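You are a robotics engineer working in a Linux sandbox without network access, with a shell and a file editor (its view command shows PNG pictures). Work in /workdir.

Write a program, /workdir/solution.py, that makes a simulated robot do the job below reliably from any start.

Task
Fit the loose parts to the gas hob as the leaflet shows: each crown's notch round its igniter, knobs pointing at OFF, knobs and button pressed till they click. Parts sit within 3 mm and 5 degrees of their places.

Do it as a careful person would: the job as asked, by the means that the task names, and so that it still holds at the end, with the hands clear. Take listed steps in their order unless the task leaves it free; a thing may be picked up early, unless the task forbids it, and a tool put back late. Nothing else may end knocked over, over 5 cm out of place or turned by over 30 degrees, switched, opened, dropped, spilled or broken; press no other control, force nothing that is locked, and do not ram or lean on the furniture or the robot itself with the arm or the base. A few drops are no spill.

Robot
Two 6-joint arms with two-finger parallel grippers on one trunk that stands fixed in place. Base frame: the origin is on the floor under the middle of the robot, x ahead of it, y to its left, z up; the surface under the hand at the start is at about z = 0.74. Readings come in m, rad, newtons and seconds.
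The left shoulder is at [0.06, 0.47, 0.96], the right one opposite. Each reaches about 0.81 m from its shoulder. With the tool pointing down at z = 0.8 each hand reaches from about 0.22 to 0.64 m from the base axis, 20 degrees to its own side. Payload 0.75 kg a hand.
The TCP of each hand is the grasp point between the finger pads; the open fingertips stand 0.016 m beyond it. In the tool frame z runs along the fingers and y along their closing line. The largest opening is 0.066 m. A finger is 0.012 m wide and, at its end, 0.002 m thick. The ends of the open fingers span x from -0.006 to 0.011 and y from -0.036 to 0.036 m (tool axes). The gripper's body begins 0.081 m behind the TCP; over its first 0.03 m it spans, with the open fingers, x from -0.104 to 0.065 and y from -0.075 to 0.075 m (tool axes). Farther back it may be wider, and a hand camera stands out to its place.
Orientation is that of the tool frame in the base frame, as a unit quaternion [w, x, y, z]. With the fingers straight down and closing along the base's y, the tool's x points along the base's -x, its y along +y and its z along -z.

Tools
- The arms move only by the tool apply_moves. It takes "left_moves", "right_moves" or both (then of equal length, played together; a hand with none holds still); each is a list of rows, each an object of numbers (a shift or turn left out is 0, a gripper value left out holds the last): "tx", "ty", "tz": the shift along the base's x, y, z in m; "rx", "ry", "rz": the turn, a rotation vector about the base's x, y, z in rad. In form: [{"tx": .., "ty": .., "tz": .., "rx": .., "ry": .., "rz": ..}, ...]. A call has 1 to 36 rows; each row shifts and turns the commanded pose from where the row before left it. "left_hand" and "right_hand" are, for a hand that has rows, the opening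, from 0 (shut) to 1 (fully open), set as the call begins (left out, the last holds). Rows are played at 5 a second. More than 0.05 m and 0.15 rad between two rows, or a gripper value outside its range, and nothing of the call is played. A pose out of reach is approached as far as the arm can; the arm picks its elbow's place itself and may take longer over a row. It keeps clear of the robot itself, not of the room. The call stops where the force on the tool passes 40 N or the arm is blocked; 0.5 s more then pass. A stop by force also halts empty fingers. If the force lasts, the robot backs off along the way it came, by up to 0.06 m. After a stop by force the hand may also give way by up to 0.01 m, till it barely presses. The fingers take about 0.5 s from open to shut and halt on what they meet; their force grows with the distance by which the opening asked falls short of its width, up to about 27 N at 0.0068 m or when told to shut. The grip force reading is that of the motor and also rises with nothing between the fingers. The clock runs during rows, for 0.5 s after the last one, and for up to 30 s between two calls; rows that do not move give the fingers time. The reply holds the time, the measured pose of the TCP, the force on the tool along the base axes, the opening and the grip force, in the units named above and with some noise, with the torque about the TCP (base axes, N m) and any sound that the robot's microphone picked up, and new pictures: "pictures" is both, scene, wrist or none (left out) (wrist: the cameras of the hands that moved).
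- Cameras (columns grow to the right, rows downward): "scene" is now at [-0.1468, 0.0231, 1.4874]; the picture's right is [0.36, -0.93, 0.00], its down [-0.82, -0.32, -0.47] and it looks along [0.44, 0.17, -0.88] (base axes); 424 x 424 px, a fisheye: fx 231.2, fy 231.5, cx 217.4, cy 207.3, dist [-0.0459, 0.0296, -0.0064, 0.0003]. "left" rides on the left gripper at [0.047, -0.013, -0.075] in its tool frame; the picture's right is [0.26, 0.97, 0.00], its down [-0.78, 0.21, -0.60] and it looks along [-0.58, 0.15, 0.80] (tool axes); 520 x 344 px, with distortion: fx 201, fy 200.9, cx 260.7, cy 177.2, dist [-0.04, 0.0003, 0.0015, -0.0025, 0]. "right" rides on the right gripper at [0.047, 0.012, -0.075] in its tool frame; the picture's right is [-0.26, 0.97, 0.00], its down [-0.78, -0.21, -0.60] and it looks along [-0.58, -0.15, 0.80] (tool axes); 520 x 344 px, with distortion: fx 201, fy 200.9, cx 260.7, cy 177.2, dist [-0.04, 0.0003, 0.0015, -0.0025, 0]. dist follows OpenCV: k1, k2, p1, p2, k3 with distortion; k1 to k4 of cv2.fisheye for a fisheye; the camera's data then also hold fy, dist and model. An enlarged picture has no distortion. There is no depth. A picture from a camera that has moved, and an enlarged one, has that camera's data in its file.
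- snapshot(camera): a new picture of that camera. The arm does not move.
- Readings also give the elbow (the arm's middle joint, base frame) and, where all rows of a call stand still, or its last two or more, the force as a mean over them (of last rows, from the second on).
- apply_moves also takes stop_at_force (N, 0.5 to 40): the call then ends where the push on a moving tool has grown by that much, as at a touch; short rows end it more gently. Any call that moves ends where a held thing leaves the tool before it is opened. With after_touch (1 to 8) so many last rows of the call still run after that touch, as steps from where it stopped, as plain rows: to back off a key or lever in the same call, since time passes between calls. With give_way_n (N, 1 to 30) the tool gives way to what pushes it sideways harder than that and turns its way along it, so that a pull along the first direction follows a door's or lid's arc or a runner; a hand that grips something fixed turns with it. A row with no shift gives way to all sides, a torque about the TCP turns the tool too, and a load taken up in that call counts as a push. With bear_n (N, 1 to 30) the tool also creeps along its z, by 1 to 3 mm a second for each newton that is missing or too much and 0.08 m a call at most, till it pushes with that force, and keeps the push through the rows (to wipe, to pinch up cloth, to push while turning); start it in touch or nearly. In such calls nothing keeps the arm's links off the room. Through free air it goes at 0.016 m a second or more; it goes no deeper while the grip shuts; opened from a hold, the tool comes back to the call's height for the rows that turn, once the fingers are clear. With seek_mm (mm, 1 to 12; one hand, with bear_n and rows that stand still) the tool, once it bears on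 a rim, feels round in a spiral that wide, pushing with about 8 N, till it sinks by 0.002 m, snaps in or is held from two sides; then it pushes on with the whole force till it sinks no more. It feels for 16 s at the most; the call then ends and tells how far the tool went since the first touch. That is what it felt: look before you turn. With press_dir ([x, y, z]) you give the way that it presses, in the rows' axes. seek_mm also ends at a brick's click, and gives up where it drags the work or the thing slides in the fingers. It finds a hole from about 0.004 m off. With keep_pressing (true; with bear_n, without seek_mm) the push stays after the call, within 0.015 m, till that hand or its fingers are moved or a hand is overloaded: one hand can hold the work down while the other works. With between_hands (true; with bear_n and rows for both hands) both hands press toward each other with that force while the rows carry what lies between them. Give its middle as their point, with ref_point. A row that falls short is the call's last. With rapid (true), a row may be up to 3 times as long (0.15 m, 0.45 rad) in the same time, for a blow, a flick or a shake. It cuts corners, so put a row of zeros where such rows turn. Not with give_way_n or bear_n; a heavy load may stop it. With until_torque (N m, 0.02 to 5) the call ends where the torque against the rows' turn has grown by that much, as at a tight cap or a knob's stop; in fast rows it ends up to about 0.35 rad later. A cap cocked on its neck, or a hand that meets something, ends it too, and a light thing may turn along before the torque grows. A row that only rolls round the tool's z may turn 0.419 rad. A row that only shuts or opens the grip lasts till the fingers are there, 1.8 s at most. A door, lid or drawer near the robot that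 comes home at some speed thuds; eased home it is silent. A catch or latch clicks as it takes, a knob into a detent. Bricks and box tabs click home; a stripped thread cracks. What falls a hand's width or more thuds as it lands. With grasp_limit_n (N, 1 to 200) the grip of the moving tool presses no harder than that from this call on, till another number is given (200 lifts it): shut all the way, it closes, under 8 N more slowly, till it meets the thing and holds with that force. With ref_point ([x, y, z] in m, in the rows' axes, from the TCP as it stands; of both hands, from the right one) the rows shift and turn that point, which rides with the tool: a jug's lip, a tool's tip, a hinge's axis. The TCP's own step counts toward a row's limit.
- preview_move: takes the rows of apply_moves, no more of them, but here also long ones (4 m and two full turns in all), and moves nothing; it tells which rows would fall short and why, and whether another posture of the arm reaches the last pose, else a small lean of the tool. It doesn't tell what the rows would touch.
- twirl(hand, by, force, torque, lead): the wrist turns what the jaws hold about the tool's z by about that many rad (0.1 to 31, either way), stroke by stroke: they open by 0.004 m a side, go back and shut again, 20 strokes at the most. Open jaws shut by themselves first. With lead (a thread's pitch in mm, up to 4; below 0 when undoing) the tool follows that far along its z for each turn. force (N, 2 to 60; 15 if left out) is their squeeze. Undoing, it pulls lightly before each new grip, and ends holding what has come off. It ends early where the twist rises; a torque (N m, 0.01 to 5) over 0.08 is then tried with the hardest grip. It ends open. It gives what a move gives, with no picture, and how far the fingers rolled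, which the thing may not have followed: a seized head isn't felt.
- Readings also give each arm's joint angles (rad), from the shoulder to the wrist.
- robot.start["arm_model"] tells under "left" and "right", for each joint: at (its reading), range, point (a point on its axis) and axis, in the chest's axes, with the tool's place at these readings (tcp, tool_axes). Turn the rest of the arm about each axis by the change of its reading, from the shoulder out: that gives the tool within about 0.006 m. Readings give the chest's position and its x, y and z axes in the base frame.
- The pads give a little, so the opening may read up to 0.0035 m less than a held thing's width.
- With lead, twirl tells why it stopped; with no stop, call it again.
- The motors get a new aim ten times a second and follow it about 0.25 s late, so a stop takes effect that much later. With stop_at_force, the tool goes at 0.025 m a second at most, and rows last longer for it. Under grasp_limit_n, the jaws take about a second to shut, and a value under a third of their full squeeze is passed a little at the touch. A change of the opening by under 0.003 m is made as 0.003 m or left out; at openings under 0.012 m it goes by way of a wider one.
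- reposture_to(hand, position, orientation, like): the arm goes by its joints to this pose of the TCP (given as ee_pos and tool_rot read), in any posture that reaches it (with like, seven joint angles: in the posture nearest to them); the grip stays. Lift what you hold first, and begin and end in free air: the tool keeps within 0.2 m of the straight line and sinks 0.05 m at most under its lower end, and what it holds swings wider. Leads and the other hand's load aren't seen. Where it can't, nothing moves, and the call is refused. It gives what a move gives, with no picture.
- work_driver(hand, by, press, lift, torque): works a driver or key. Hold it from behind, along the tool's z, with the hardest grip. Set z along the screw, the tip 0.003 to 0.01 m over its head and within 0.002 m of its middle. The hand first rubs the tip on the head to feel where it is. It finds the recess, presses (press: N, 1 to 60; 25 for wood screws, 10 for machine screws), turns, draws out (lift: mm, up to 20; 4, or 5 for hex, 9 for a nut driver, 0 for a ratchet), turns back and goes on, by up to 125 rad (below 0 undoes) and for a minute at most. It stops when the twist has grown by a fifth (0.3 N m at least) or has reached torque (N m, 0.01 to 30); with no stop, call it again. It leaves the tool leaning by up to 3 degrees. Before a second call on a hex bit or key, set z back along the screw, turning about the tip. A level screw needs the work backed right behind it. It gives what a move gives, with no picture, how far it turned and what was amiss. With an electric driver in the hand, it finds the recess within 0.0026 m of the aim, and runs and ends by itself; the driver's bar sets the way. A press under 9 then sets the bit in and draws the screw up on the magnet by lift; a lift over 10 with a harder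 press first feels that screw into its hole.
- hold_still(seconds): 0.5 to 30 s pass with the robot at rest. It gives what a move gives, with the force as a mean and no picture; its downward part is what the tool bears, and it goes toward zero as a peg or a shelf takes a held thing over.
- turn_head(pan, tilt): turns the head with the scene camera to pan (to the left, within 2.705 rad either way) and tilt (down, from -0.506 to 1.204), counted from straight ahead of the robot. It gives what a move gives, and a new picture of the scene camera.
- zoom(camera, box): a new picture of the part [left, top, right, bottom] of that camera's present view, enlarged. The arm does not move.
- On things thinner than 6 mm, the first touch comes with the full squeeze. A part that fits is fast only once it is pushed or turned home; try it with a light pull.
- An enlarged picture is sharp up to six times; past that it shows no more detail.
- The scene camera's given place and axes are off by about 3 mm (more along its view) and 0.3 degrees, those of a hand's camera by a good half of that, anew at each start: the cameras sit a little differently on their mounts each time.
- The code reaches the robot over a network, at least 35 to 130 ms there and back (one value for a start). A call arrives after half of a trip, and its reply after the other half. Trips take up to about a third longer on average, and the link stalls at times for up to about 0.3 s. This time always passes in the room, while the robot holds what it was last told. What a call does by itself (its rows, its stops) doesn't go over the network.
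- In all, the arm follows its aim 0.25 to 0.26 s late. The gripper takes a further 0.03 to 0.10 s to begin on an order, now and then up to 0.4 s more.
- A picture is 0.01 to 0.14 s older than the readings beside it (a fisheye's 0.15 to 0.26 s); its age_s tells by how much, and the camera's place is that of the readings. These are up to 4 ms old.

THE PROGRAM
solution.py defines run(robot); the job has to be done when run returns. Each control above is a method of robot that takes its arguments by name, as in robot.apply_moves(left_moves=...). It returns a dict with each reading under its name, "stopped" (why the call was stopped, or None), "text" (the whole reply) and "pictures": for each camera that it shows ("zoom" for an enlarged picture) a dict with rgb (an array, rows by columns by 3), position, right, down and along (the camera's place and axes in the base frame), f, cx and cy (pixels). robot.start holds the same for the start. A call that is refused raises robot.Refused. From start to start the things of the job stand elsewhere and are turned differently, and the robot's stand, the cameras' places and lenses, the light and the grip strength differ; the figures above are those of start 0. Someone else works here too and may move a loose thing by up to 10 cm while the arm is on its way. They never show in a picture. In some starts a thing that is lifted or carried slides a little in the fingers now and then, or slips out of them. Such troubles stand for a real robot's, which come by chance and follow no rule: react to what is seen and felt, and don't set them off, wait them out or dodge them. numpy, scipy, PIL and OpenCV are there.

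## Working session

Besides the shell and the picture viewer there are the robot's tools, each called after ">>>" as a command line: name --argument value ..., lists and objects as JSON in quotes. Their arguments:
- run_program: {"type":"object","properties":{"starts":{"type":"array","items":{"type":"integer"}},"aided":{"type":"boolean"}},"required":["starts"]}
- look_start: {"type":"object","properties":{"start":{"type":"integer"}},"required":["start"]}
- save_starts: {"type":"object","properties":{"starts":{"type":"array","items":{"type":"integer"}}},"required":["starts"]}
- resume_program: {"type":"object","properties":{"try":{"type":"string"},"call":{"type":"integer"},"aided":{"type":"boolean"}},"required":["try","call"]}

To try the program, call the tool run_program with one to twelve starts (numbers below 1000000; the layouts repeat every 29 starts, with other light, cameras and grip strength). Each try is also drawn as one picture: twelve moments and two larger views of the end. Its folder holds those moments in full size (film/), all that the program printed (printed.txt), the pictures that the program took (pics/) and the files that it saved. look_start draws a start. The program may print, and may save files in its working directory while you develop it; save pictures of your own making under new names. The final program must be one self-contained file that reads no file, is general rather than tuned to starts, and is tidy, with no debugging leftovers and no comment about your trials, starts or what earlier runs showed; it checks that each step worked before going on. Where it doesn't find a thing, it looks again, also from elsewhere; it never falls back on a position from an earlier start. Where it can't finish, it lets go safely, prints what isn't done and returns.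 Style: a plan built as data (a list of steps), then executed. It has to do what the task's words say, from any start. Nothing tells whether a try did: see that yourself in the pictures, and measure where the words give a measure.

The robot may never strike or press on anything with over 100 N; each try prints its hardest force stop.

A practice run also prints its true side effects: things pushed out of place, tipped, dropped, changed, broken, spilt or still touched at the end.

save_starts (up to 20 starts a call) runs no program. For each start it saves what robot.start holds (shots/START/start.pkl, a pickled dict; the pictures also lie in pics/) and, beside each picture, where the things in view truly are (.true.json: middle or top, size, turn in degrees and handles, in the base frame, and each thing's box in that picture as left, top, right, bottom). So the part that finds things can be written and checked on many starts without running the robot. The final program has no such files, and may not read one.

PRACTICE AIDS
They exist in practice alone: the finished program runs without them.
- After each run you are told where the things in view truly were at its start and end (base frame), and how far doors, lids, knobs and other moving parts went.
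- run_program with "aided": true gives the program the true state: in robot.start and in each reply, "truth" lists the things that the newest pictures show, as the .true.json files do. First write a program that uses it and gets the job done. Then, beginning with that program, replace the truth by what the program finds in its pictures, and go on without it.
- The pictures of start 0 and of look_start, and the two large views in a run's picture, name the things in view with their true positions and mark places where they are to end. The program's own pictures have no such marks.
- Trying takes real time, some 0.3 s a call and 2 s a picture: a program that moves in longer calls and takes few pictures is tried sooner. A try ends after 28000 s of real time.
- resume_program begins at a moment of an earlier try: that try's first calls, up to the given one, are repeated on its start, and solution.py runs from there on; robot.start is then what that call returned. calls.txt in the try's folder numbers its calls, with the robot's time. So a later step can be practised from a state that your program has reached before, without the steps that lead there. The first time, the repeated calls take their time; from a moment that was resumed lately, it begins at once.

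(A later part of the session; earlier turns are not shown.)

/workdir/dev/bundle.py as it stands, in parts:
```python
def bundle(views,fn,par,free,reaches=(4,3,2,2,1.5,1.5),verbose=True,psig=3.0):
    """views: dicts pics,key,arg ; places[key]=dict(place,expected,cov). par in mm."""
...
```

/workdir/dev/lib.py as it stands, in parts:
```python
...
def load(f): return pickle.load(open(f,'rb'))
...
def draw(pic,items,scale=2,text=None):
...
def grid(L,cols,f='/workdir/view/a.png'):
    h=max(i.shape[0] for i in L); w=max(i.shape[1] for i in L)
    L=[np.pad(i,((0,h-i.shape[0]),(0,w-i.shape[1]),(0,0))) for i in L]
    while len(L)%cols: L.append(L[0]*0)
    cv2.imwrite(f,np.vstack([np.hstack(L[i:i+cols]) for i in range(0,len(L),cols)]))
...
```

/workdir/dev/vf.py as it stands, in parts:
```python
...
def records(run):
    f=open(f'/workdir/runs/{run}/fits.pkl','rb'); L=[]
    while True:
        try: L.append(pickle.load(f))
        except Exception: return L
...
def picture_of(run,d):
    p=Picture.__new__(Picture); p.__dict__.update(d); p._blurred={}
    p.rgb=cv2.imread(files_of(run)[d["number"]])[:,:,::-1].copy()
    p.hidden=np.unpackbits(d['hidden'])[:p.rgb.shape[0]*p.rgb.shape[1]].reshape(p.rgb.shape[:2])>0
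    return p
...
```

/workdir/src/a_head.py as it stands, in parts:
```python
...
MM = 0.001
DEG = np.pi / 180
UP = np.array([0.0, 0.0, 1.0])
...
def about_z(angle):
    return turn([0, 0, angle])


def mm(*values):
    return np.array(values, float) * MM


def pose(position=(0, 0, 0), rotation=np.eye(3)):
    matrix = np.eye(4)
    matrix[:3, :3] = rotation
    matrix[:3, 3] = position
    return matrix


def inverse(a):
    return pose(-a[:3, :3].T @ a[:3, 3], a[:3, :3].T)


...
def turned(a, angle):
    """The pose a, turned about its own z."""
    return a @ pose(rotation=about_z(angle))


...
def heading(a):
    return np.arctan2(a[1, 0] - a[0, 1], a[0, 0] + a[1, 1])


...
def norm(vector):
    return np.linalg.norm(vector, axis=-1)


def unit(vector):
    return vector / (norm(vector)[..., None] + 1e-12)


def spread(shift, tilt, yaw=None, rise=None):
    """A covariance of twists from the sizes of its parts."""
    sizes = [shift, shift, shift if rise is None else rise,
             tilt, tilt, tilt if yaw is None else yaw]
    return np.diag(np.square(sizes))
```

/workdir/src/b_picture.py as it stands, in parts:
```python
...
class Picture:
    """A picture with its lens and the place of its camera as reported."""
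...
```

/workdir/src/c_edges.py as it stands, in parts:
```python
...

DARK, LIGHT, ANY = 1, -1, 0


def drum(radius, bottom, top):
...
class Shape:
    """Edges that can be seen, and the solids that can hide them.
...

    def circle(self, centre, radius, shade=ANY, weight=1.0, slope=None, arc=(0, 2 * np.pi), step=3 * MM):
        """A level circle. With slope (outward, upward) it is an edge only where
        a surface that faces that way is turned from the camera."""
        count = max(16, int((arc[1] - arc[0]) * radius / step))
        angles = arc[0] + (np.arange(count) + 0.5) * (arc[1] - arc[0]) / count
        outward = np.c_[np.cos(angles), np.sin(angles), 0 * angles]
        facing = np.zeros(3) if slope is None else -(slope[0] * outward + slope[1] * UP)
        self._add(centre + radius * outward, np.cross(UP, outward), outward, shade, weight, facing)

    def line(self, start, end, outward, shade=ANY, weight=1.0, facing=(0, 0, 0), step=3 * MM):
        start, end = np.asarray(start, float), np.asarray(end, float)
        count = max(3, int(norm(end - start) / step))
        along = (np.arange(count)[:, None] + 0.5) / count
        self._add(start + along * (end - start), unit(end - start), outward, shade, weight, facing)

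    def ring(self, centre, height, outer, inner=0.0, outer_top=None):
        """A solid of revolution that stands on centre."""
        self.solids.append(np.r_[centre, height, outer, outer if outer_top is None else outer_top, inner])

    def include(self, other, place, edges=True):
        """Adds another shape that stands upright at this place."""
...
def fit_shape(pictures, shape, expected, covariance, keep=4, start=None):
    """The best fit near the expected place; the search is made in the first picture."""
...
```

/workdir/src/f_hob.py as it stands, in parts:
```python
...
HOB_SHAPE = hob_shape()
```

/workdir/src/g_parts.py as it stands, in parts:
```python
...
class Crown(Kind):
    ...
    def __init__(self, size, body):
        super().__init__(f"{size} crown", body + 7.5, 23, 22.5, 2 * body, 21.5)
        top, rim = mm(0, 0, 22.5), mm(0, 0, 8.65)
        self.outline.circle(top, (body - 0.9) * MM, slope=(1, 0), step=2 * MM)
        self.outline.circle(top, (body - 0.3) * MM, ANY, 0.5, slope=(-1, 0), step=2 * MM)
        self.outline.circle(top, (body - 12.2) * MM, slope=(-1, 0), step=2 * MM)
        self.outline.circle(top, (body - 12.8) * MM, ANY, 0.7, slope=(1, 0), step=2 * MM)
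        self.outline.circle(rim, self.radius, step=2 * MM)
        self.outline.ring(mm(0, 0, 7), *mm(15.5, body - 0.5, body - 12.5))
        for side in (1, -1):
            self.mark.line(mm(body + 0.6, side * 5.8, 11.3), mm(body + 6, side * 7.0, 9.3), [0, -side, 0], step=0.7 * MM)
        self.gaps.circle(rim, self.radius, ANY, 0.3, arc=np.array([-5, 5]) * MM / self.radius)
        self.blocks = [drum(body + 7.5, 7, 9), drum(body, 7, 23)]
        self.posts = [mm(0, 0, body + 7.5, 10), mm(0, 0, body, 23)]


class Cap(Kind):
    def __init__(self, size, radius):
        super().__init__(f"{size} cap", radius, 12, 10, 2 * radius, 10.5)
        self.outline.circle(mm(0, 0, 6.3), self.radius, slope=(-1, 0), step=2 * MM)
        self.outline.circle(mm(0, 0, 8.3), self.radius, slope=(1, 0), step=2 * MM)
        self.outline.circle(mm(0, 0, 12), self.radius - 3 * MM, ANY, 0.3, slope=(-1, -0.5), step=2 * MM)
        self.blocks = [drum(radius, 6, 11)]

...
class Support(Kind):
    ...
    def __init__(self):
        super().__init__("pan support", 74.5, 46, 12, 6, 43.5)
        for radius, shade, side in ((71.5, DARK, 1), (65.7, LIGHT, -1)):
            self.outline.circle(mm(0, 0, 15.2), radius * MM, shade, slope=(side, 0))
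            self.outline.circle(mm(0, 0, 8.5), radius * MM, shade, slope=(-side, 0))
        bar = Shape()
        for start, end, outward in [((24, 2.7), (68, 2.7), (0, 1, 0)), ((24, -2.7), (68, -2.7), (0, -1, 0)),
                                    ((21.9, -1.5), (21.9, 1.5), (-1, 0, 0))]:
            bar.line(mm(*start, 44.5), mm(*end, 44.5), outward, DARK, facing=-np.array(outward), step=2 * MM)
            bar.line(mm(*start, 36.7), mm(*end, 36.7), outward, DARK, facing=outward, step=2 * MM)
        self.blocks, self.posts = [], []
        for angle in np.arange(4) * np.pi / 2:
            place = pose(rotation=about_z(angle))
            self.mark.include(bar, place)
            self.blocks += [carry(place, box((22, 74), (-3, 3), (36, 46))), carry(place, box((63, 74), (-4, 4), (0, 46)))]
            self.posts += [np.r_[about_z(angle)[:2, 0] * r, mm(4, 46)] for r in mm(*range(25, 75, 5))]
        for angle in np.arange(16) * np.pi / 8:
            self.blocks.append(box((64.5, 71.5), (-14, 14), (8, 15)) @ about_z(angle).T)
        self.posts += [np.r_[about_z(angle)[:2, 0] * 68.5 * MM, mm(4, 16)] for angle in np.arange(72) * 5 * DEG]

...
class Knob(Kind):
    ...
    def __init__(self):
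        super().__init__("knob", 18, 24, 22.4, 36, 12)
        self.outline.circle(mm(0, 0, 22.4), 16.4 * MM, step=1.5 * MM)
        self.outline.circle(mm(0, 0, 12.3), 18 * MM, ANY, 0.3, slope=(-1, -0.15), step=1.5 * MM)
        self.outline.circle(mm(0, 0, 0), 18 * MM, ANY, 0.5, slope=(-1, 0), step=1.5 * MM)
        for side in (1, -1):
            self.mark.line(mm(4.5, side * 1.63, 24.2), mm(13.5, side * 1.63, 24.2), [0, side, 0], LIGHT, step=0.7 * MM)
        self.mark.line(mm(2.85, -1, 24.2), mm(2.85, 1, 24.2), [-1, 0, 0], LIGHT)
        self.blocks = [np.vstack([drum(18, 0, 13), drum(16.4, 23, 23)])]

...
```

View /workdir/view/a.png

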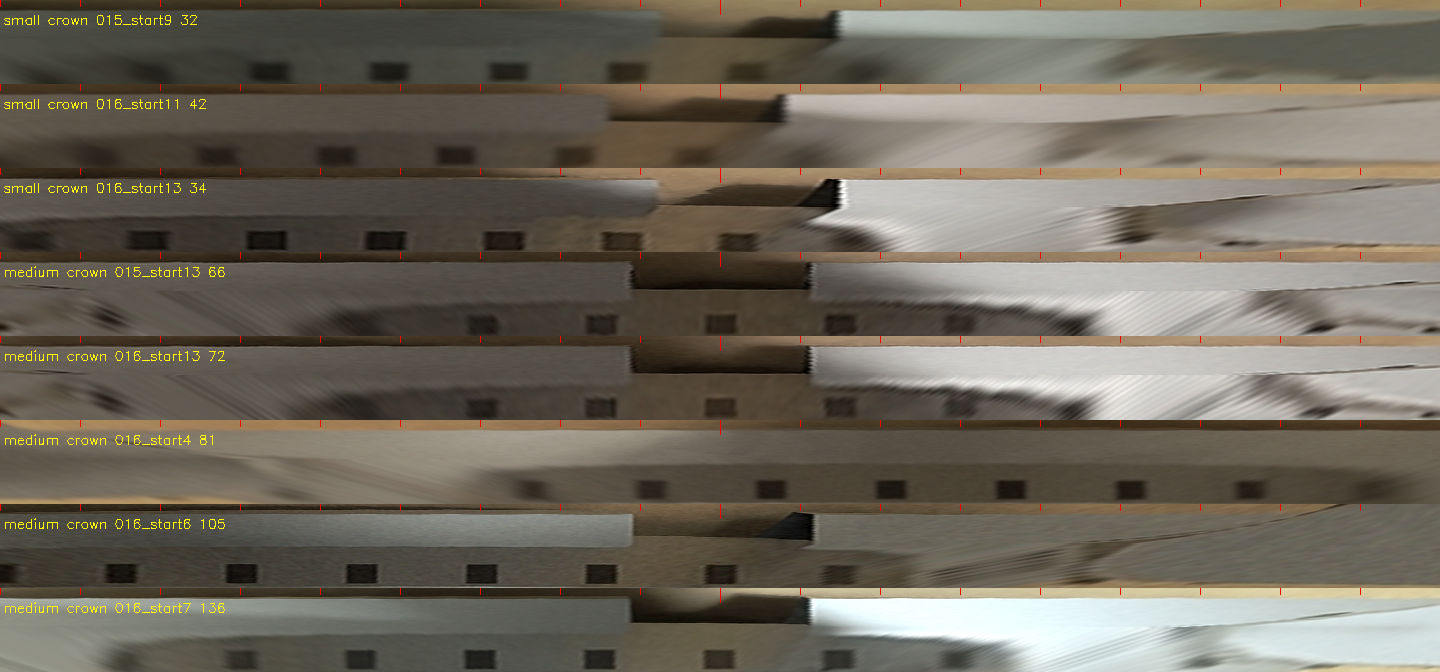

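```bash
cd /workdir; python3 - <<'E'
import re
p='src/c_edges.py'; s=open(p).read()
s=s.replace('''    def circle(self, centre, radius, shade=ANY, weight=1.0, slope=None, arc=(0, 2 * np.pi), step=3 * MM):
        """A level circle. With slope (outward, upward) it is an edge only where
        a surface that faces that way is turned from the camera."""
''','''    def circle(self, centre, radius, shade=ANY, weight=1.0, facing=(0, 0), arc=(0, 2 * np.pi), step=3 * MM):
        """A level circle; it shows only where the direction facing (outward, upward) is turned to the camera."""
''').replace('''        facing = np.zeros(3) if slope is None else -(slope[0] * outward + slope[1] * UP)
''','''        facing = facing[0] * outward + facing[1] * UP
''').replace('''DARK, LIGHT, ANY = 1, -1, 0
''','''DARK, LIGHT, ANY = 1, -1, 0
NEAR, FAR = (1, 0), (-1, 0)       # the half of a circle that shows
''')
open(p,'w').write(s)
for p in ('src/f_hob.py','src/g_parts.py'):
    s=open(p).read()
    s=s.replace('slope=(1, 0)','facing=FAR').replace('slope=(-1, 0)','facing=NEAR').replace('slope=(side, 0)','facing=(-side, 0)').replace('slope=(-side, 0)','facing=(side, 0)').replace('slope=(-1, -0.5)','facing=(1, 0.5)').replace('slope=(-1, -0.15)','facing=(1, 0.15)')
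    open(p,'w').write(s)
E
grep -n slope src/*.py | head
cat > dev/t21.py <<'E'
__name__='x'
exec(open('/workdir/dev/vf.py').read()); exec(open('dev/bundle.py').read())
def data(name,most=40,runs=('015','016'),dist=.16,mm_=.45):
    L=[]
    for run in sorted(os.listdir('runs')):
        if run[:3] not in runs: continue
        seen={}
        for r in records(run):
            if name==r['shape'] and r['pics'][0]['name']=='zoom' and norm(r['place'][:3,3])<dist and r['matched']>mm_ and 'NO' not in r['note']:
                seen[r['pics'][0]['number']]=r
        L+=[(run,r) for r in seen.values()]
    ang=lambda r:np.arccos(unit(inverse(r['place'])[:3,3])[2])
    L.sort(key=lambda x:-ang(x[1])); n=len(L)
    ix=sorted(set(list(range(min(n,most//3)))+list(np.linspace(0,n-1,most-most//3).astype(int))))
    return [(picture_of(L[i][0],L[i][1]['pics'][0]),L[i][1]['place'],L[i][0]) for i in ix]
def cap(p,R):
    s=Shape()
    s.circle(mm(0,0,12),(R-p['dt'])*MM,ANY,.6,step=2*MM)
    s.circle(mm(0,0,p['z1']),R*MM,ANY,1,facing=(p['na'],1),step=2*MM)
    s.circle(mm(0,0,p['z2']),R*MM,ANY,.5,facing=NEAR,step=2*MM)
    return s
def crown(p,b):
    s=Shape(); R=b+7.5
    s.circle(mm(0,0,23),(b-p['dt'])*MM,step=2*MM)
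    s.circle(mm(0,0,p['z1']),(b-p['db'])*MM,ANY,.5,facing=(1,.3),step=2*MM)
    s.circle(mm(0,0,23),(b-p['h1'])*MM,ANY,1,step=2*MM)
    s.circle(mm(0,0,p['z2']),(b-p['h2'])*MM,ANY,.5,facing=(-1,.3),step=2*MM)
    s.circle(mm(0,0,p['z3']),R*MM,arc=(12*DEG,348*DEG),step=2*MM)
    s.circle(mm(0,0,p['z4']),R*MM,ANY,.3,facing=(1,-.3),arc=(12*DEG,348*DEG),step=2*MM)
    s.ring(mm(0,0,7),*mm(15,b-.5,b-12.5))
    for side in(1,-1):
        o=about_z(side*p['na']*DEG)
        s.line(o@mm(b+1,0,p['n1']),o@mm(b+6.5,0,p['n2']),o@[0,-side,0],step=.7*MM)
    for a in np.arange(24)*15*DEG:
        o=about_z(a)
        for side in(1,-1):
            s.line(o@mm(b,side*p['pw'],p['p1']+.5),o@mm(b,side*p['pw'],p['p2']-.5),o@[0,side,0],DARK,.5,facing=o@[1,0,-.3])
        s.line(o@mm(b,-.6,p['p1']),o@mm(b,.6,p['p1']),-UP,DARK,.2,facing=o@[1,0,-.3])
        s.line(o@mm(b,-.6,p['p2']),o@mm(b,.6,p['p2']),UP,DARK,.2,facing=o@[1,0,-.3])
    return s
def knob(p,_):
    s=Shape()
    s.circle(mm(0,0,24),p['rt']*MM,ANY,.7,step=1.5*MM)
    s.circle(mm(0,0,p['z1']),p['r1']*MM,facing=(1,1),step=1.5*MM)
    s.circle(mm(0,0,p['z2']),p['r2']*MM,ANY,.4,facing=(1,.15),step=1.5*MM)
    s.circle(mm(0,0,0),18*MM,ANY,.7,facing=NEAR,step=1.5*MM)
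    for side in(1,-1): s.line(mm(4.5,side*p['w'],p['zp']),mm(13.5,side*p['w'],p['zp']),[0,side,0],LIGHT,step=.7*MM)
    s.line(mm(p['x0'],-1,p['zp']),mm(p['x0'],1,p['zp']),[-1,0,0],LIGHT)
    return s
def button(p,_):
    s=Shape()
    s.circle(mm(0,0,16),p['rt']*MM,ANY,.7,step=MM)
    s.circle(mm(0,0,p['z1']),p['r1']*MM,facing=(1,1),step=MM)
    s.circle(mm(0,0,0),9*MM,facing=NEAR,step=MM)
    return s
def cal(sets,fn,par,free,doubt=spread(1.5*MM,2*DEG,4*DEG),rounds=2,show=None):
    D=[(P,pl,a,run) for name,a,n in sets for P,pl,run in data(name,n)]
    for _ in range(rounds):
        views=[];places={};M=[]
        for i,(P,pl,a,run) in enumerate(D):
            f=fit_shape([P],fn(par,a),pl,doubt,keep=2); M.append((f.matched,i,f))
            if f.matched>.4: views.append(dict(pics=[P],key=i,arg=a)); places[i]=dict(place=f.place,expected=f.place,cov=doubt)
        print('matched',np.sort([m[0] for m in M]).round(2)[::max(1,len(M)//16)])
        bundle((views,places),fn,par,free)
    M.sort(key=lambda m:m[0])
    return [draw(D[i][0],[(fn(par,D[i][2]),f.place,(0,255,0))],1,'%.2f %s %d'%(m,D[i][3],D[i][0].number)) for m,i,f in M[:2]+M[len(M)//3:len(M)//3+1]]
if sys.argv[1]=='a':
    I=cal([('small cap',24,15),('medium cap',31,24)],cap,dict(dt=3,z1=9.5,z2=5.5,na=1),['dt','z1','z2'])
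    I+=cal([('knob',0,36)],knob,dict(rt=15,z1=22.4,r1=16.4,z2=12.3,r2=18,w=1.6,zp=24.2,x0=2.85),['rt','z1','r1','z2','r2','w','zp','x0'])
    I+=cal([('spark button',0,24)],button,dict(rt=8.1,z1=14.4,r1=9),['rt','z1','r1'])
    grid(I,3)
else:
    par=dict(dt=1,z1=22,db=0,h1=12,h2=13,z2=22,z3=8.9,z4=7.5,na=11.25,n1=12.2,n2=9.4,pw=1,p1=17,p2=21.5)
    I=cal([('medium crown',29,30)],crown,par,list(par))
    I+=cal([('small crown',22,24)],crown,par,list(par),spread(1.5*MM,2*DEG,5*DEG))
    grid(I,3,'/workdir/view/b.png')
E
rm -f view/a.png view/b.png; (time python3 dev/t21.py a > /tmp/a.txt 2>&1 &  python3 dev/t21.py b > /tmp/b.txt 2>&1; wait); cat /tmp/a.txt /tmp/b.txt
```

```text
src/c_edges.py:140:    slope = np.stack([np.sum((picture.pixels(points + 1e-5 * axis) - pixels) * normals, axis=1) / 1e-5
src/c_edges.py:142:    jacobian = np.c_[slope, np.cross(points - place[:3, 3], slope)]
src/c_edges.py:214:    slope = (along_x + 1j * along_y) ** 2
src/c_edges.py:215:    direction = slope.sum(axis=2) / (np.abs(slope).sum(axis=2) + 0.025 ** 2)
src/e_arm.py:43:        slope = (np.arctan2(norm(wrist[..., :2]), wrist[..., 2])
src/e_arm.py:46:        forearm = Rotation.from_euler("ZY", np.stack([waist, slope + bend], axis=-1)).as_matrix()
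src/e_arm.py:48:        joints = np.stack([waist, slope - offset, bend + offset,
matched [0.43 0.5  0.61 0.67 0.69 0.69 0.71 0.74 0.76 0.76 0.76 0.78 0.79 0.79 0.81 0.82 0.86 0.89]
dt=3.00(0.01) z1=10.04(0.03) z2=5.95(0.04) | median miss 0.17, <1px 0.94
matched [0.51 0.58 0.76 0.77 0.78 0.8  0.82 0.84 0.86 0.87 0.88 0.88 0.89 0.9  0.91 0.93 0.93 0.95]
dt=3.00(0.01) z1=10.05(0.03) z2=5.96(0.04) | median miss 0.17, <1px 0.95
matched [0.52 0.65 0.68 0.7  0.71 0.74 0.75 0.76 0.77 0.77 0.78 0.8  0.81 0.83 0.84 0.88 0.9 ]
rt=15.03(0.03) z1=22.89(0.03) r1=16.50(0.03) z2=12.62(0.06) r2=18.04(0.03) w=1.63(0.01) zp=24.47(0.05) x0=2.90(0.03) | median miss 0.17, <1px 0.97
matched [0.55 0.65 0.74 0.76 0.79 0.82 0.83 0.84 0.85 0.85 0.87 0.88 0.88 0.89 0.9  0.91 0.94]
rt=15.09(0.02) z1=22.92(0.02) r1=16.56(0.02) z2=12.63(0.06) r2=18.09(0.03) w=1.63(0.01) zp=24.50(0.05) x0=2.90(0.04) | median miss 0.15, <1px 0.96
matched [0.52 0.53 0.54 0.55 0.57 0.63 0.7  0.7  0.71 0.72 0.72 0.73 0.76 0.78 0.78 0.79 0.8  0.8  0.82 0.83 0.84]
rt=8.03(0.03) z1=14.66(0.04) r1=8.96(0.03) | median miss 0.18, <1px 0.89
matched [0.53 0.54 0.56 0.59 0.62 0.65 0.72 0.76 0.78 0.79 0.8  0.8  0.81 0.81 0.82 0.84 0.84 0.86 0.87 0.87 0.88]
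rt=7.99(0.03) z1=14.84(0.03) r1=8.96(0.03) | median miss 0.18, <1px 0.92
matched [0.47 0.53 0.55 0.55 0.56 0.57 0.57 0.57 0.58 0.58 0.59 0.59 0.6  0.6  0.6  0.61 0.61 0.61 0.64 0.64 0.64 0.65 0.66 0.67 0.68 0.7 ]
dt=0.99(0.02) z1=22.43(0.06) db=0.32(0.03) h1=12.08(0.03) h2=12.36(0.03) z2=21.77(0.04) z3=9.14(0.03) z4=7.13(0.06) na=11.11(0.04) n1=11.54(0.09) n2=9.49(0.10) pw=0.91(0.02) p1=17.11(0.06) p2=21.91(0.06) | median miss 0.18, <1px 0.92
matched [0.57 0.6  0.64 0.66 0.67 0.68 0.69 0.7  0.7  0.7  0.71 0.71 0.71 0.71 0.72 0.72 0.73 0.73 0.74 0.75 0.75 0.77 0.77 0.77 0.78 0.78]
dt=0.99(0.02) z1=22.43(0.06) db=0.33(0.03) h1=12.33(0.03) h2=12.36(0.03) z2=21.77(0.04) z3=9.15(0.03) z4=7.13(0.06) na=11.11(0.04) n1=11.54(0.09) n2=9.49(0.10) pw=0.91(0.02) p1=17.12(0.06) p2=21.92(0.06) | median miss 0.17, <1px 0.93
matched [0.43 0.48 0.5  0.51 0.51 0.54 0.55 0.59 0.6  0.63 0.64 0.66 0.66 0.71 0.71 0.75 0.76 0.81 0.81]
dt=0.97(0.02) z1=22.13(0.17) db=0.39(0.05) h1=12.46(0.04) h2=12.30(0.04) z2=21.79(0.10) z3=9.08(0.06) z4=7.09(0.20) na=11.09(0.06) n1=11.63(0.19) n2=9.48(0.21) pw=0.88(0.03) p1=17.18(0.18) p2=21.86(0.18) | median miss 0.25, <1px 0.87
matched [0.49 0.49 0.51 0.52 0.53 0.57 0.58 0.6  0.61 0.65 0.66 0.67 0.71 0.72 0.75 0.77 0.8  0.81 0.81]
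dt=0.96(0.02) z1=22.14(0.16) db=0.40(0.05) h1=12.52(0.03) h2=12.31(0.05) z2=21.99(0.11) z3=9.09(0.06) z4=7.10(0.20) na=11.13(0.06) n1=11.74(0.17) n2=9.57(0.19) pw=0.89(0.03) p1=17.16(0.16) p2=21.85(0.16) | median miss 0.28, <1px 0.87
real	0m17.133s
user	0m16.570s
sys	0m0.641s
```

View /workdir/view/b.png

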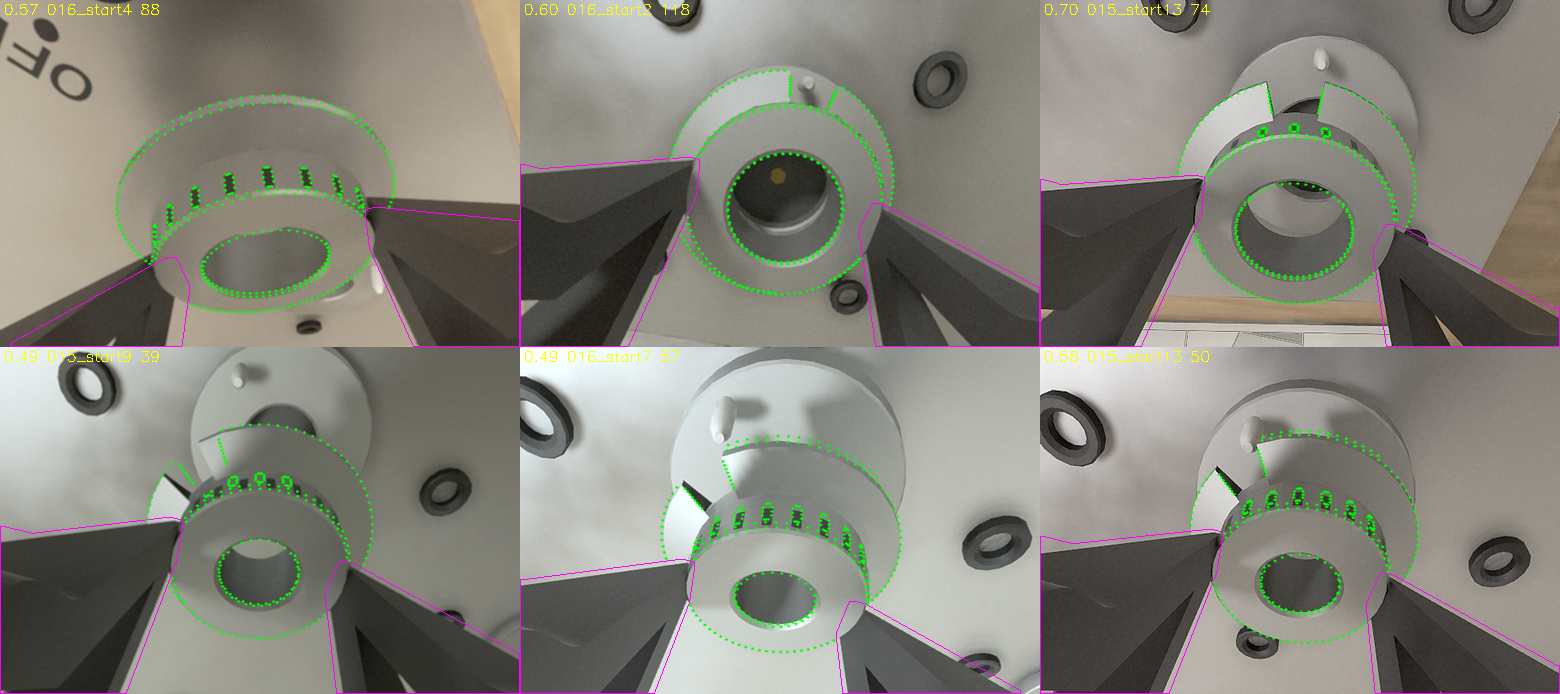

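```bash
cd /workdir; python3 - <<'E'
s=open('dev/t21.py').read()
i=s.index("    par=dict(dt=1,z1=22,db=0")
s=s[:i]+'''    par=dict(dt=1,z1=22.3,db=0.3,h1=11.2,h2=12.3,z2=21.9,z3=9.1,z4=7.1,na=11.15,n1=11.6,n2=9.5,pw=.9,p1=17.1,p2=21.9)
    I=cal([('medium crown',29,30)],crown,par,list(par))
    I+=cal([('small crown',22,24)],crown,par,list(par),spread(1.5*MM,2*DEG,5*DEG),3)
    grid(I,3,'/workdir/view/b.png')
'''
s=s.replace("f=fit_shape([P],fn(par,a),pl,doubt,keep=2);","f=max((fit_shape([P],fn(par,a),pl,doubt,keep=3,start=turned(pl,d*DEG)) for d in ((-3,0,3) if a==22 else (0,))),key=lambda f:f.count);")
open('dev/t21.py','w').write(s)
E
rm view/b.png; python3 dev/t21.py b
```

```text
matched [0.63 0.7  0.74 0.75 0.75 0.76 0.78 0.79 0.79 0.79 0.8  0.8  0.81 0.81 0.81 0.82 0.82 0.82 0.82 0.83 0.83 0.84 0.85 0.86 0.88 0.88]
dt=0.99(0.02) z1=22.40(0.06) db=0.33(0.03) h1=11.11(0.02) h2=12.36(0.03) z2=21.75(0.04) z3=9.14(0.03) z4=7.12(0.06) na=11.11(0.04) n1=11.52(0.09) n2=9.47(0.10) pw=0.91(0.02) p1=17.11(0.06) p2=21.90(0.06) | median miss 0.15, <1px 0.97
matched [0.64 0.71 0.76 0.76 0.77 0.78 0.8  0.8  0.8  0.81 0.81 0.82 0.83 0.83 0.84 0.84 0.85 0.85 0.85 0.85 0.86 0.87 0.87 0.89 0.89 0.91]
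dt=0.99(0.02) z1=22.40(0.06) db=0.33(0.03) h1=11.11(0.02) h2=12.36(0.03) z2=21.75(0.04) z3=9.14(0.03) z4=7.12(0.06) na=11.11(0.04) n1=11.52(0.09) n2=9.47(0.10) pw=0.91(0.02) p1=17.11(0.06) p2=21.90(0.06) | median miss 0.15, <1px 0.97
matched [0.54 0.65 0.69 0.74 0.75 0.76 0.77 0.77 0.77 0.77 0.78 0.79 0.79 0.79 0.82 0.83 0.87 0.88 0.88]
dt=0.96(0.02) z1=22.40(0.12) db=0.32(0.05) h1=11.07(0.02) h2=12.28(0.03) z2=21.70(0.07) z3=9.12(0.05) z4=7.17(0.12) na=11.06(0.05) n1=11.37(0.14) n2=9.34(0.14) pw=0.92(0.02) p1=17.13(0.09) p2=21.90(0.09) | median miss 0.14, <1px 0.96
matched [0.53 0.65 0.7  0.74 0.75 0.75 0.78 0.78 0.78 0.78 0.78 0.8  0.8  0.8  0.82 0.84 0.87 0.89 0.89]
dt=0.96(0.02) z1=22.40(0.12) db=0.31(0.05) h1=11.07(0.02) h2=12.28(0.03) z2=21.70(0.07) z3=9.12(0.05) z4=7.17(0.12) na=11.07(0.05) n1=11.37(0.14) n2=9.34(0.14) pw=0.92(0.02) p1=17.13(0.09) p2=21.89(0.09) | median miss 0.14, <1px 0.96
matched [0.53 0.65 0.7  0.74 0.75 0.76 0.78 0.78 0.78 0.78 0.78 0.79 0.8  0.8  0.82 0.84 0.87 0.89 0.89]
dt=0.96(0.02) z1=22.41(0.12) db=0.31(0.05) h1=11.07(0.02) h2=12.28(0.03) z2=21.70(0.07) z3=9.12(0.05) z4=7.17(0.12) na=11.06(0.05) n1=11.37(0.14) n2=9.34(0.14) pw=0.92(0.02) p1=17.13(0.09) p2=21.89(0.09) | median miss 0.14, <1px 0.96
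```

View /workdir/view/b.png

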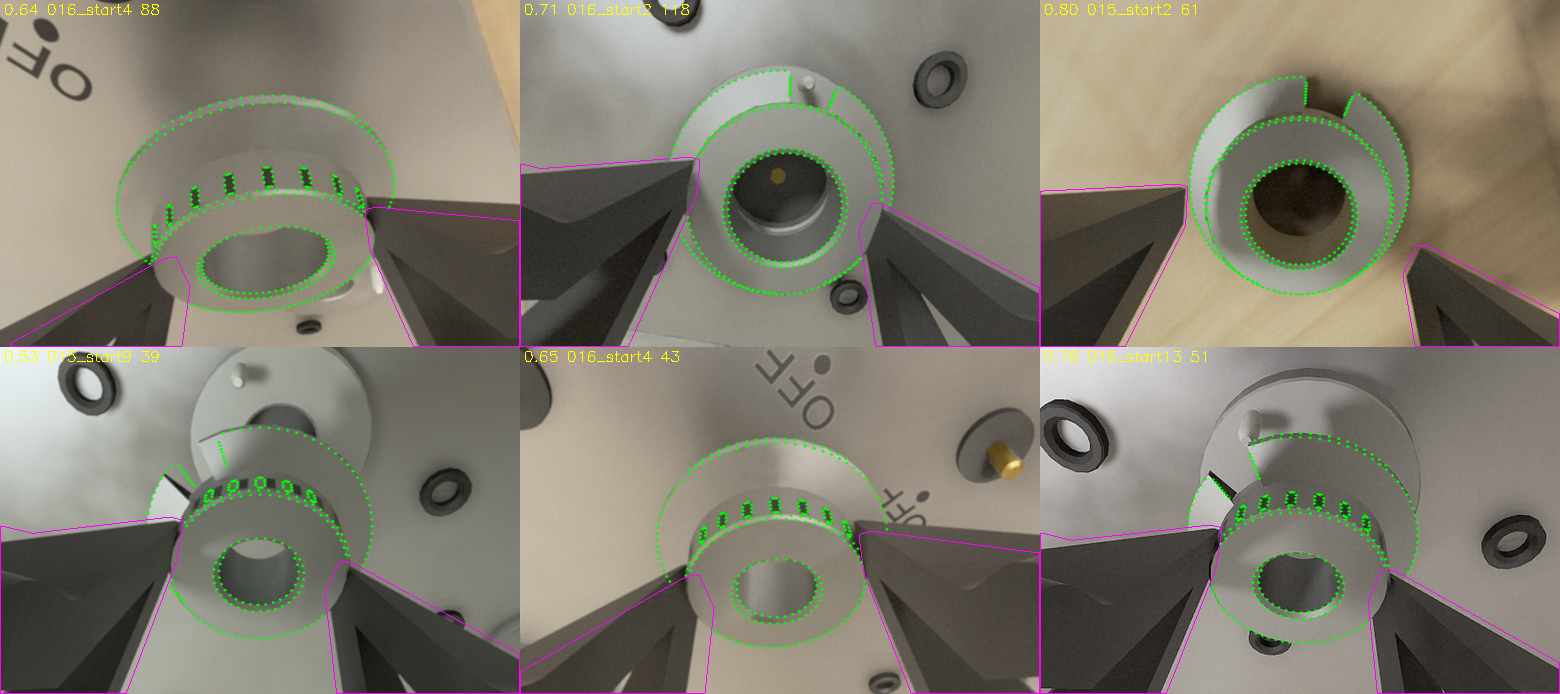

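```bash
cd /workdir; cat runs/01[56]*/log.txt | grep -E "TEXT|STOPPED" | sed -E 's/^ *[0-9]+ +//; s/[0-9]+(\.[0-9]+)?/N/g' | sort | uniq -c | sort -rn | cut -c1-330; grep -h "push" runs/016_start2/log.txt | head -5
cat > dev/t22.py <<'E'
import sys; sys.argv=['x','none']
src=open('dev/t21.py').read(); exec(src[:src.index("if sys.argv[1]=='a'")])
def support(p,_):
    s=Shape()
    for r,shade,side in((71.5,DARK,1),(p['ri'],LIGHT,-1)):
        s.circle(mm(0,0,p['z1']),r*MM,shade,facing=(-side,0)); s.circle(mm(0,0,p['z0']),r*MM,shade,facing=(side,0))
    bar=Shape(); w=p['w']
    for a,b,o in [((24,w),(68,w),(0,1,0)),((24,-w),(68,-w),(0,-1,0)),((p['x0'],-1.5),(p['x0'],1.5),(-1,0,0))]:
        bar.line(mm(*a,45.5),mm(*b,45.5),o,DARK,facing=-np.array(o),step=2*MM); bar.line(mm(*a,p['b0']),mm(*b,p['b0']),o,DARK,facing=o,step=2*MM)
    for a in np.arange(4)*np.pi/2: s.include(bar,pose(rotation=about_z(a)))
    return s
I=cal([('pan support',0,45)],support,dict(ri=65.7,z1=16.2,z0=9.5,w=2.7,x0=21.9,b0=37.7),['ri','z1','z0','w','x0','b0'],rounds=3)
grid(I,3)
E
sed -i 's/def data(name,most=40,runs=(.015.,.016.),dist=.16/def data(name,most=40,runs=("015","016"),dist=.19/' dev/t21.py; rm -f view/a.png; python3 dev/t22.py
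```

```text
     31 TEXT heard: snap
      9 STOPPED apply_moves stopped in row N (left hand): it sank and bears again, or is held from two sides; the commanded pose is now the measured one
      8 STOPPED apply_moves stopped in row N (left hand): the force on the tool passed its limit at N N (the readings are from after the stop); the commanded pose is now the measured one
      3 STOPPED apply_moves stopped in row N (right hand): the force on the tool passed its limit at N N (the readings are from after the stop); the commanded pose is now the measured one
      2 TEXT left hand out of reach, approached as far as the arm can: row N (row N: the arm is stretched; short by N m and N rad)
      2 TEXT heard: pop
      2 STOPPED apply_moves stopped in row N (right hand): it sank and bears again, or is held from two sides; the commanded pose is now the measured one
      2 STOPPED apply_moves stopped in row N (left hand): the held thing left the tool; the commanded pose is now the measured one
      1 TEXT right hand out of reach, approached as far as the arm can: row N (row N: joint N at its end (N is at the shoulder); short by N m and N rad)
      1 TEXT heard: thud
 394    push 8 [-0.0 1.2 0.4] [ 2. -5. 14.] ['left_mean force', 'right_mean force', 'head pan, tilt']
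 395    push 14 [0.5 0.7 -0.7] [-1. -5. 20.] ['left_mean force', 'right_mean force', 'head pan, tilt', 'heard']
 461    push 8 [-0.1 1.2 1.5] [ 5. -5. 12.] ['left_mean force', 'right_mean force', 'head pan, tilt']
 462    push 14 [-0.2 1.4 1.2] [ 5. -6. 19.] ['left_mean force', 'right_mean force', 'head pan, tilt']
 463    push 20 [-0.2 1.2 0.1] [ 4. -6. 18.] ['left_mean force', 'right_mean force', 'head pan, tilt', 'heard']
matched [0.6  0.69 0.7  0.71 0.74 0.74 0.75 0.75 0.76 0.76 0.77 0.77 0.77 0.78 0.79 0.81 0.82 0.83 0.86 0.86]
ri=65.73(0.03) z1=16.10(0.11) z0=9.43(0.11) w=2.73(0.02) x0=21.96(0.07) b0=37.32(0.14) | median miss 0.18, <1px 0.95
matched [0.59 0.69 0.7  0.72 0.73 0.73 0.75 0.76 0.77 0.77 0.77 0.78 0.78 0.79 0.81 0.82 0.83 0.84 0.86 0.87]
ri=65.73(0.03) z1=16.08(0.10) z0=9.41(0.11) w=2.73(0.02) x0=21.97(0.07) b0=37.27(0.14) | median miss 0.18, <1px 0.95
matched [0.6  0.69 0.7  0.72 0.73 0.74 0.75 0.76 0.77 0.77 0.77 0.78 0.78 0.79 0.81 0.82 0.83 0.84 0.86 0.87]
ri=65.73(0.03) z1=16.07(0.10) z0=9.40(0.11) w=2.73(0.02) x0=21.98(0.07) b0=37.27(0.14) | median miss 0.18, <1px 0.95
```

View /workdir/view/a.png

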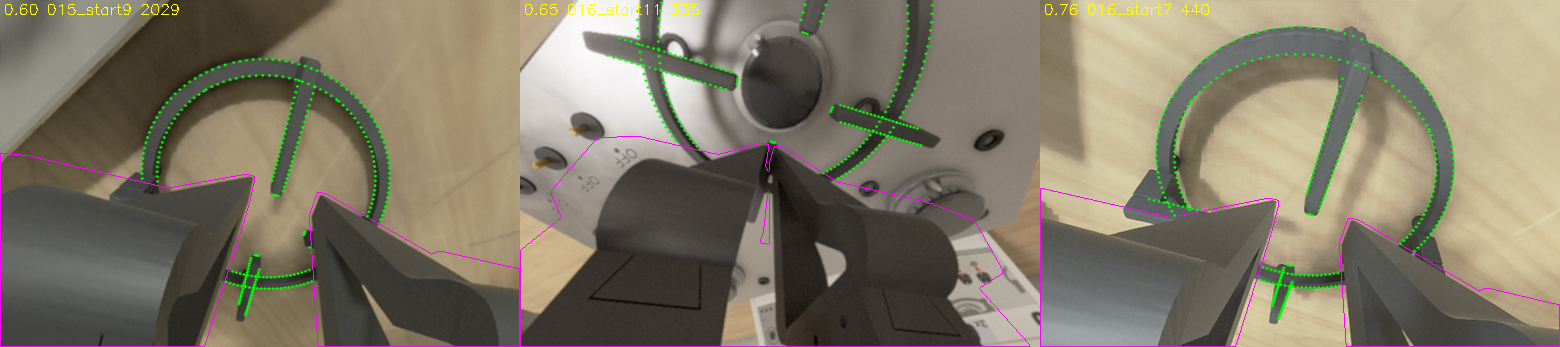

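```bash
cd /workdir; cat > dev/t23.py <<'E'
import json
exec(open('/workdir/dev/lib.py').read()); exec(open('dev/bundle.py').read())
def headpic(run):
    f=sorted(glob.glob(f'/workdir/runs/{run}/pics/*scene.png'))[1]; d=json.load(open(f[:-3]+'json')); d['rgb']=cv2.imread(f)[:,:,::-1].copy(); return d
def leaf(p,_=None):
    s=Shape(); c=[mm(0,210,p['z0']),mm(p['run'],210,265),mm(p['run'],-210,265),mm(0,-210,p['z0'])]
    mid=np.mean(c,0)
    for a,b in zip(c,np.roll(c,-1,0)): s.line(a,b,unit((a+b)/2-mid),ANY,step=8*MM)
    return s
I=[];views=[];places={}
par=dict(run=134,z0=2)
for k,run in enumerate(r for r in sorted(os.listdir('runs')) if r[:3] in('015','016')):
    P=Picture(headpic(run)); hobxy=[l for l in open(f'runs/{run}/log.txt') if ' hob [' in l][0].split('[')[1].split()[:2]
    hob=pose([*map(float,hobxy),.783])
    f=fit_shape([P],HOB_SHAPE,inverse(P.camera)@hob,spread(4*MM,.5*DEG)); P.camera=hob@inverse(f.place)
    e=inverse(P.camera)@hob@pose(mm(255,-40,-43)); A=np.kron(np.eye(2),P.camera[:3,:3].T)
    C=A@np.diag(np.square(np.r_[mm(25,70,1),.2*DEG,.2*DEG,5*DEG]))@A.T
    f=fit_shape([P],leaf(par),e,C,keep=10); pl=inverse(hob)@P.camera@f.place
    print(run,(P.camera@f.place)[:3,3],pl[:3,3],heading(pl)/DEG,f.matched)
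    I.append(draw(P,[(leaf(par),f.place,(0,255,0))],3)[240:720,360:1050][::1,::1]); views.append(dict(pics=[P],key=k)); places[k]=dict(place=f.place,expected=e,cov=C)
bundle((views,places),leaf,par,['run'],psig=30)
for k in places: print((views[k]['pics'][0].camera@places[k]['place'])[:3,3])
grid([cv2.resize(i,None,fx=.7,fy=.7) for i in I[3:]],3)
E
rm -f view/a.png; python3 dev/t23.py
```

```text
015_start13 [0.7445 0.3325 0.7399] [ 0.2573  0.0368 -0.0431] 1.9011840586165616 0.7529505568178011
015_start2 [0.6661 0.3827 0.7399] [ 0.2255 -0.0113 -0.0431] -0.14519270268403675 0.7616010336133191
015_start9 [0.6875 0.2414 0.74  ] [ 0.2435 -0.1112 -0.043 ] 5.032429941051477 0.7669188905929784
016_start11 [0.6718 0.4275 0.7399] [ 0.2313  0.0233 -0.0431] 1.280946220004236 0.7453258053834527
016_start13 [0.7439 0.3325 0.74  ] [ 0.2569  0.037  -0.043 ] 2.0217780589510985 0.7547635664333356
016_start2 [0.6661 0.3832 0.7399] [ 0.2253 -0.011  -0.0431] -0.43855724233085835 0.7584494855052761
016_start4 [0.7429 0.1075 0.74  ] [ 0.2553 -0.0418 -0.043 ] -3.0248817025240835 0.8106018272434737
016_start6 [0.6614 0.4189 0.74  ] [ 0.266   0.0212 -0.043 ] 0.1670466115542578 0.7509321529302017
016_start7 [0.7312 0.2685 0.74  ] [ 0.2406  0.0208 -0.043 ] 0.9860244541614974 0.7695974275411682
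run=150.24(1.01) | median miss 0.18, <1px 0.93
[0.7441 0.3337 0.7403]
[0.6664 0.384  0.74  ]
[0.6879 0.2412 0.7403]
[0.671  0.4293 0.74  ]
[0.7432 0.3337 0.7402]
[0.6664 0.3848 0.74  ]
[0.7421 0.1077 0.7403]
[0.6609 0.4206 0.7402]
[0.731  0.2691 0.7402]
```

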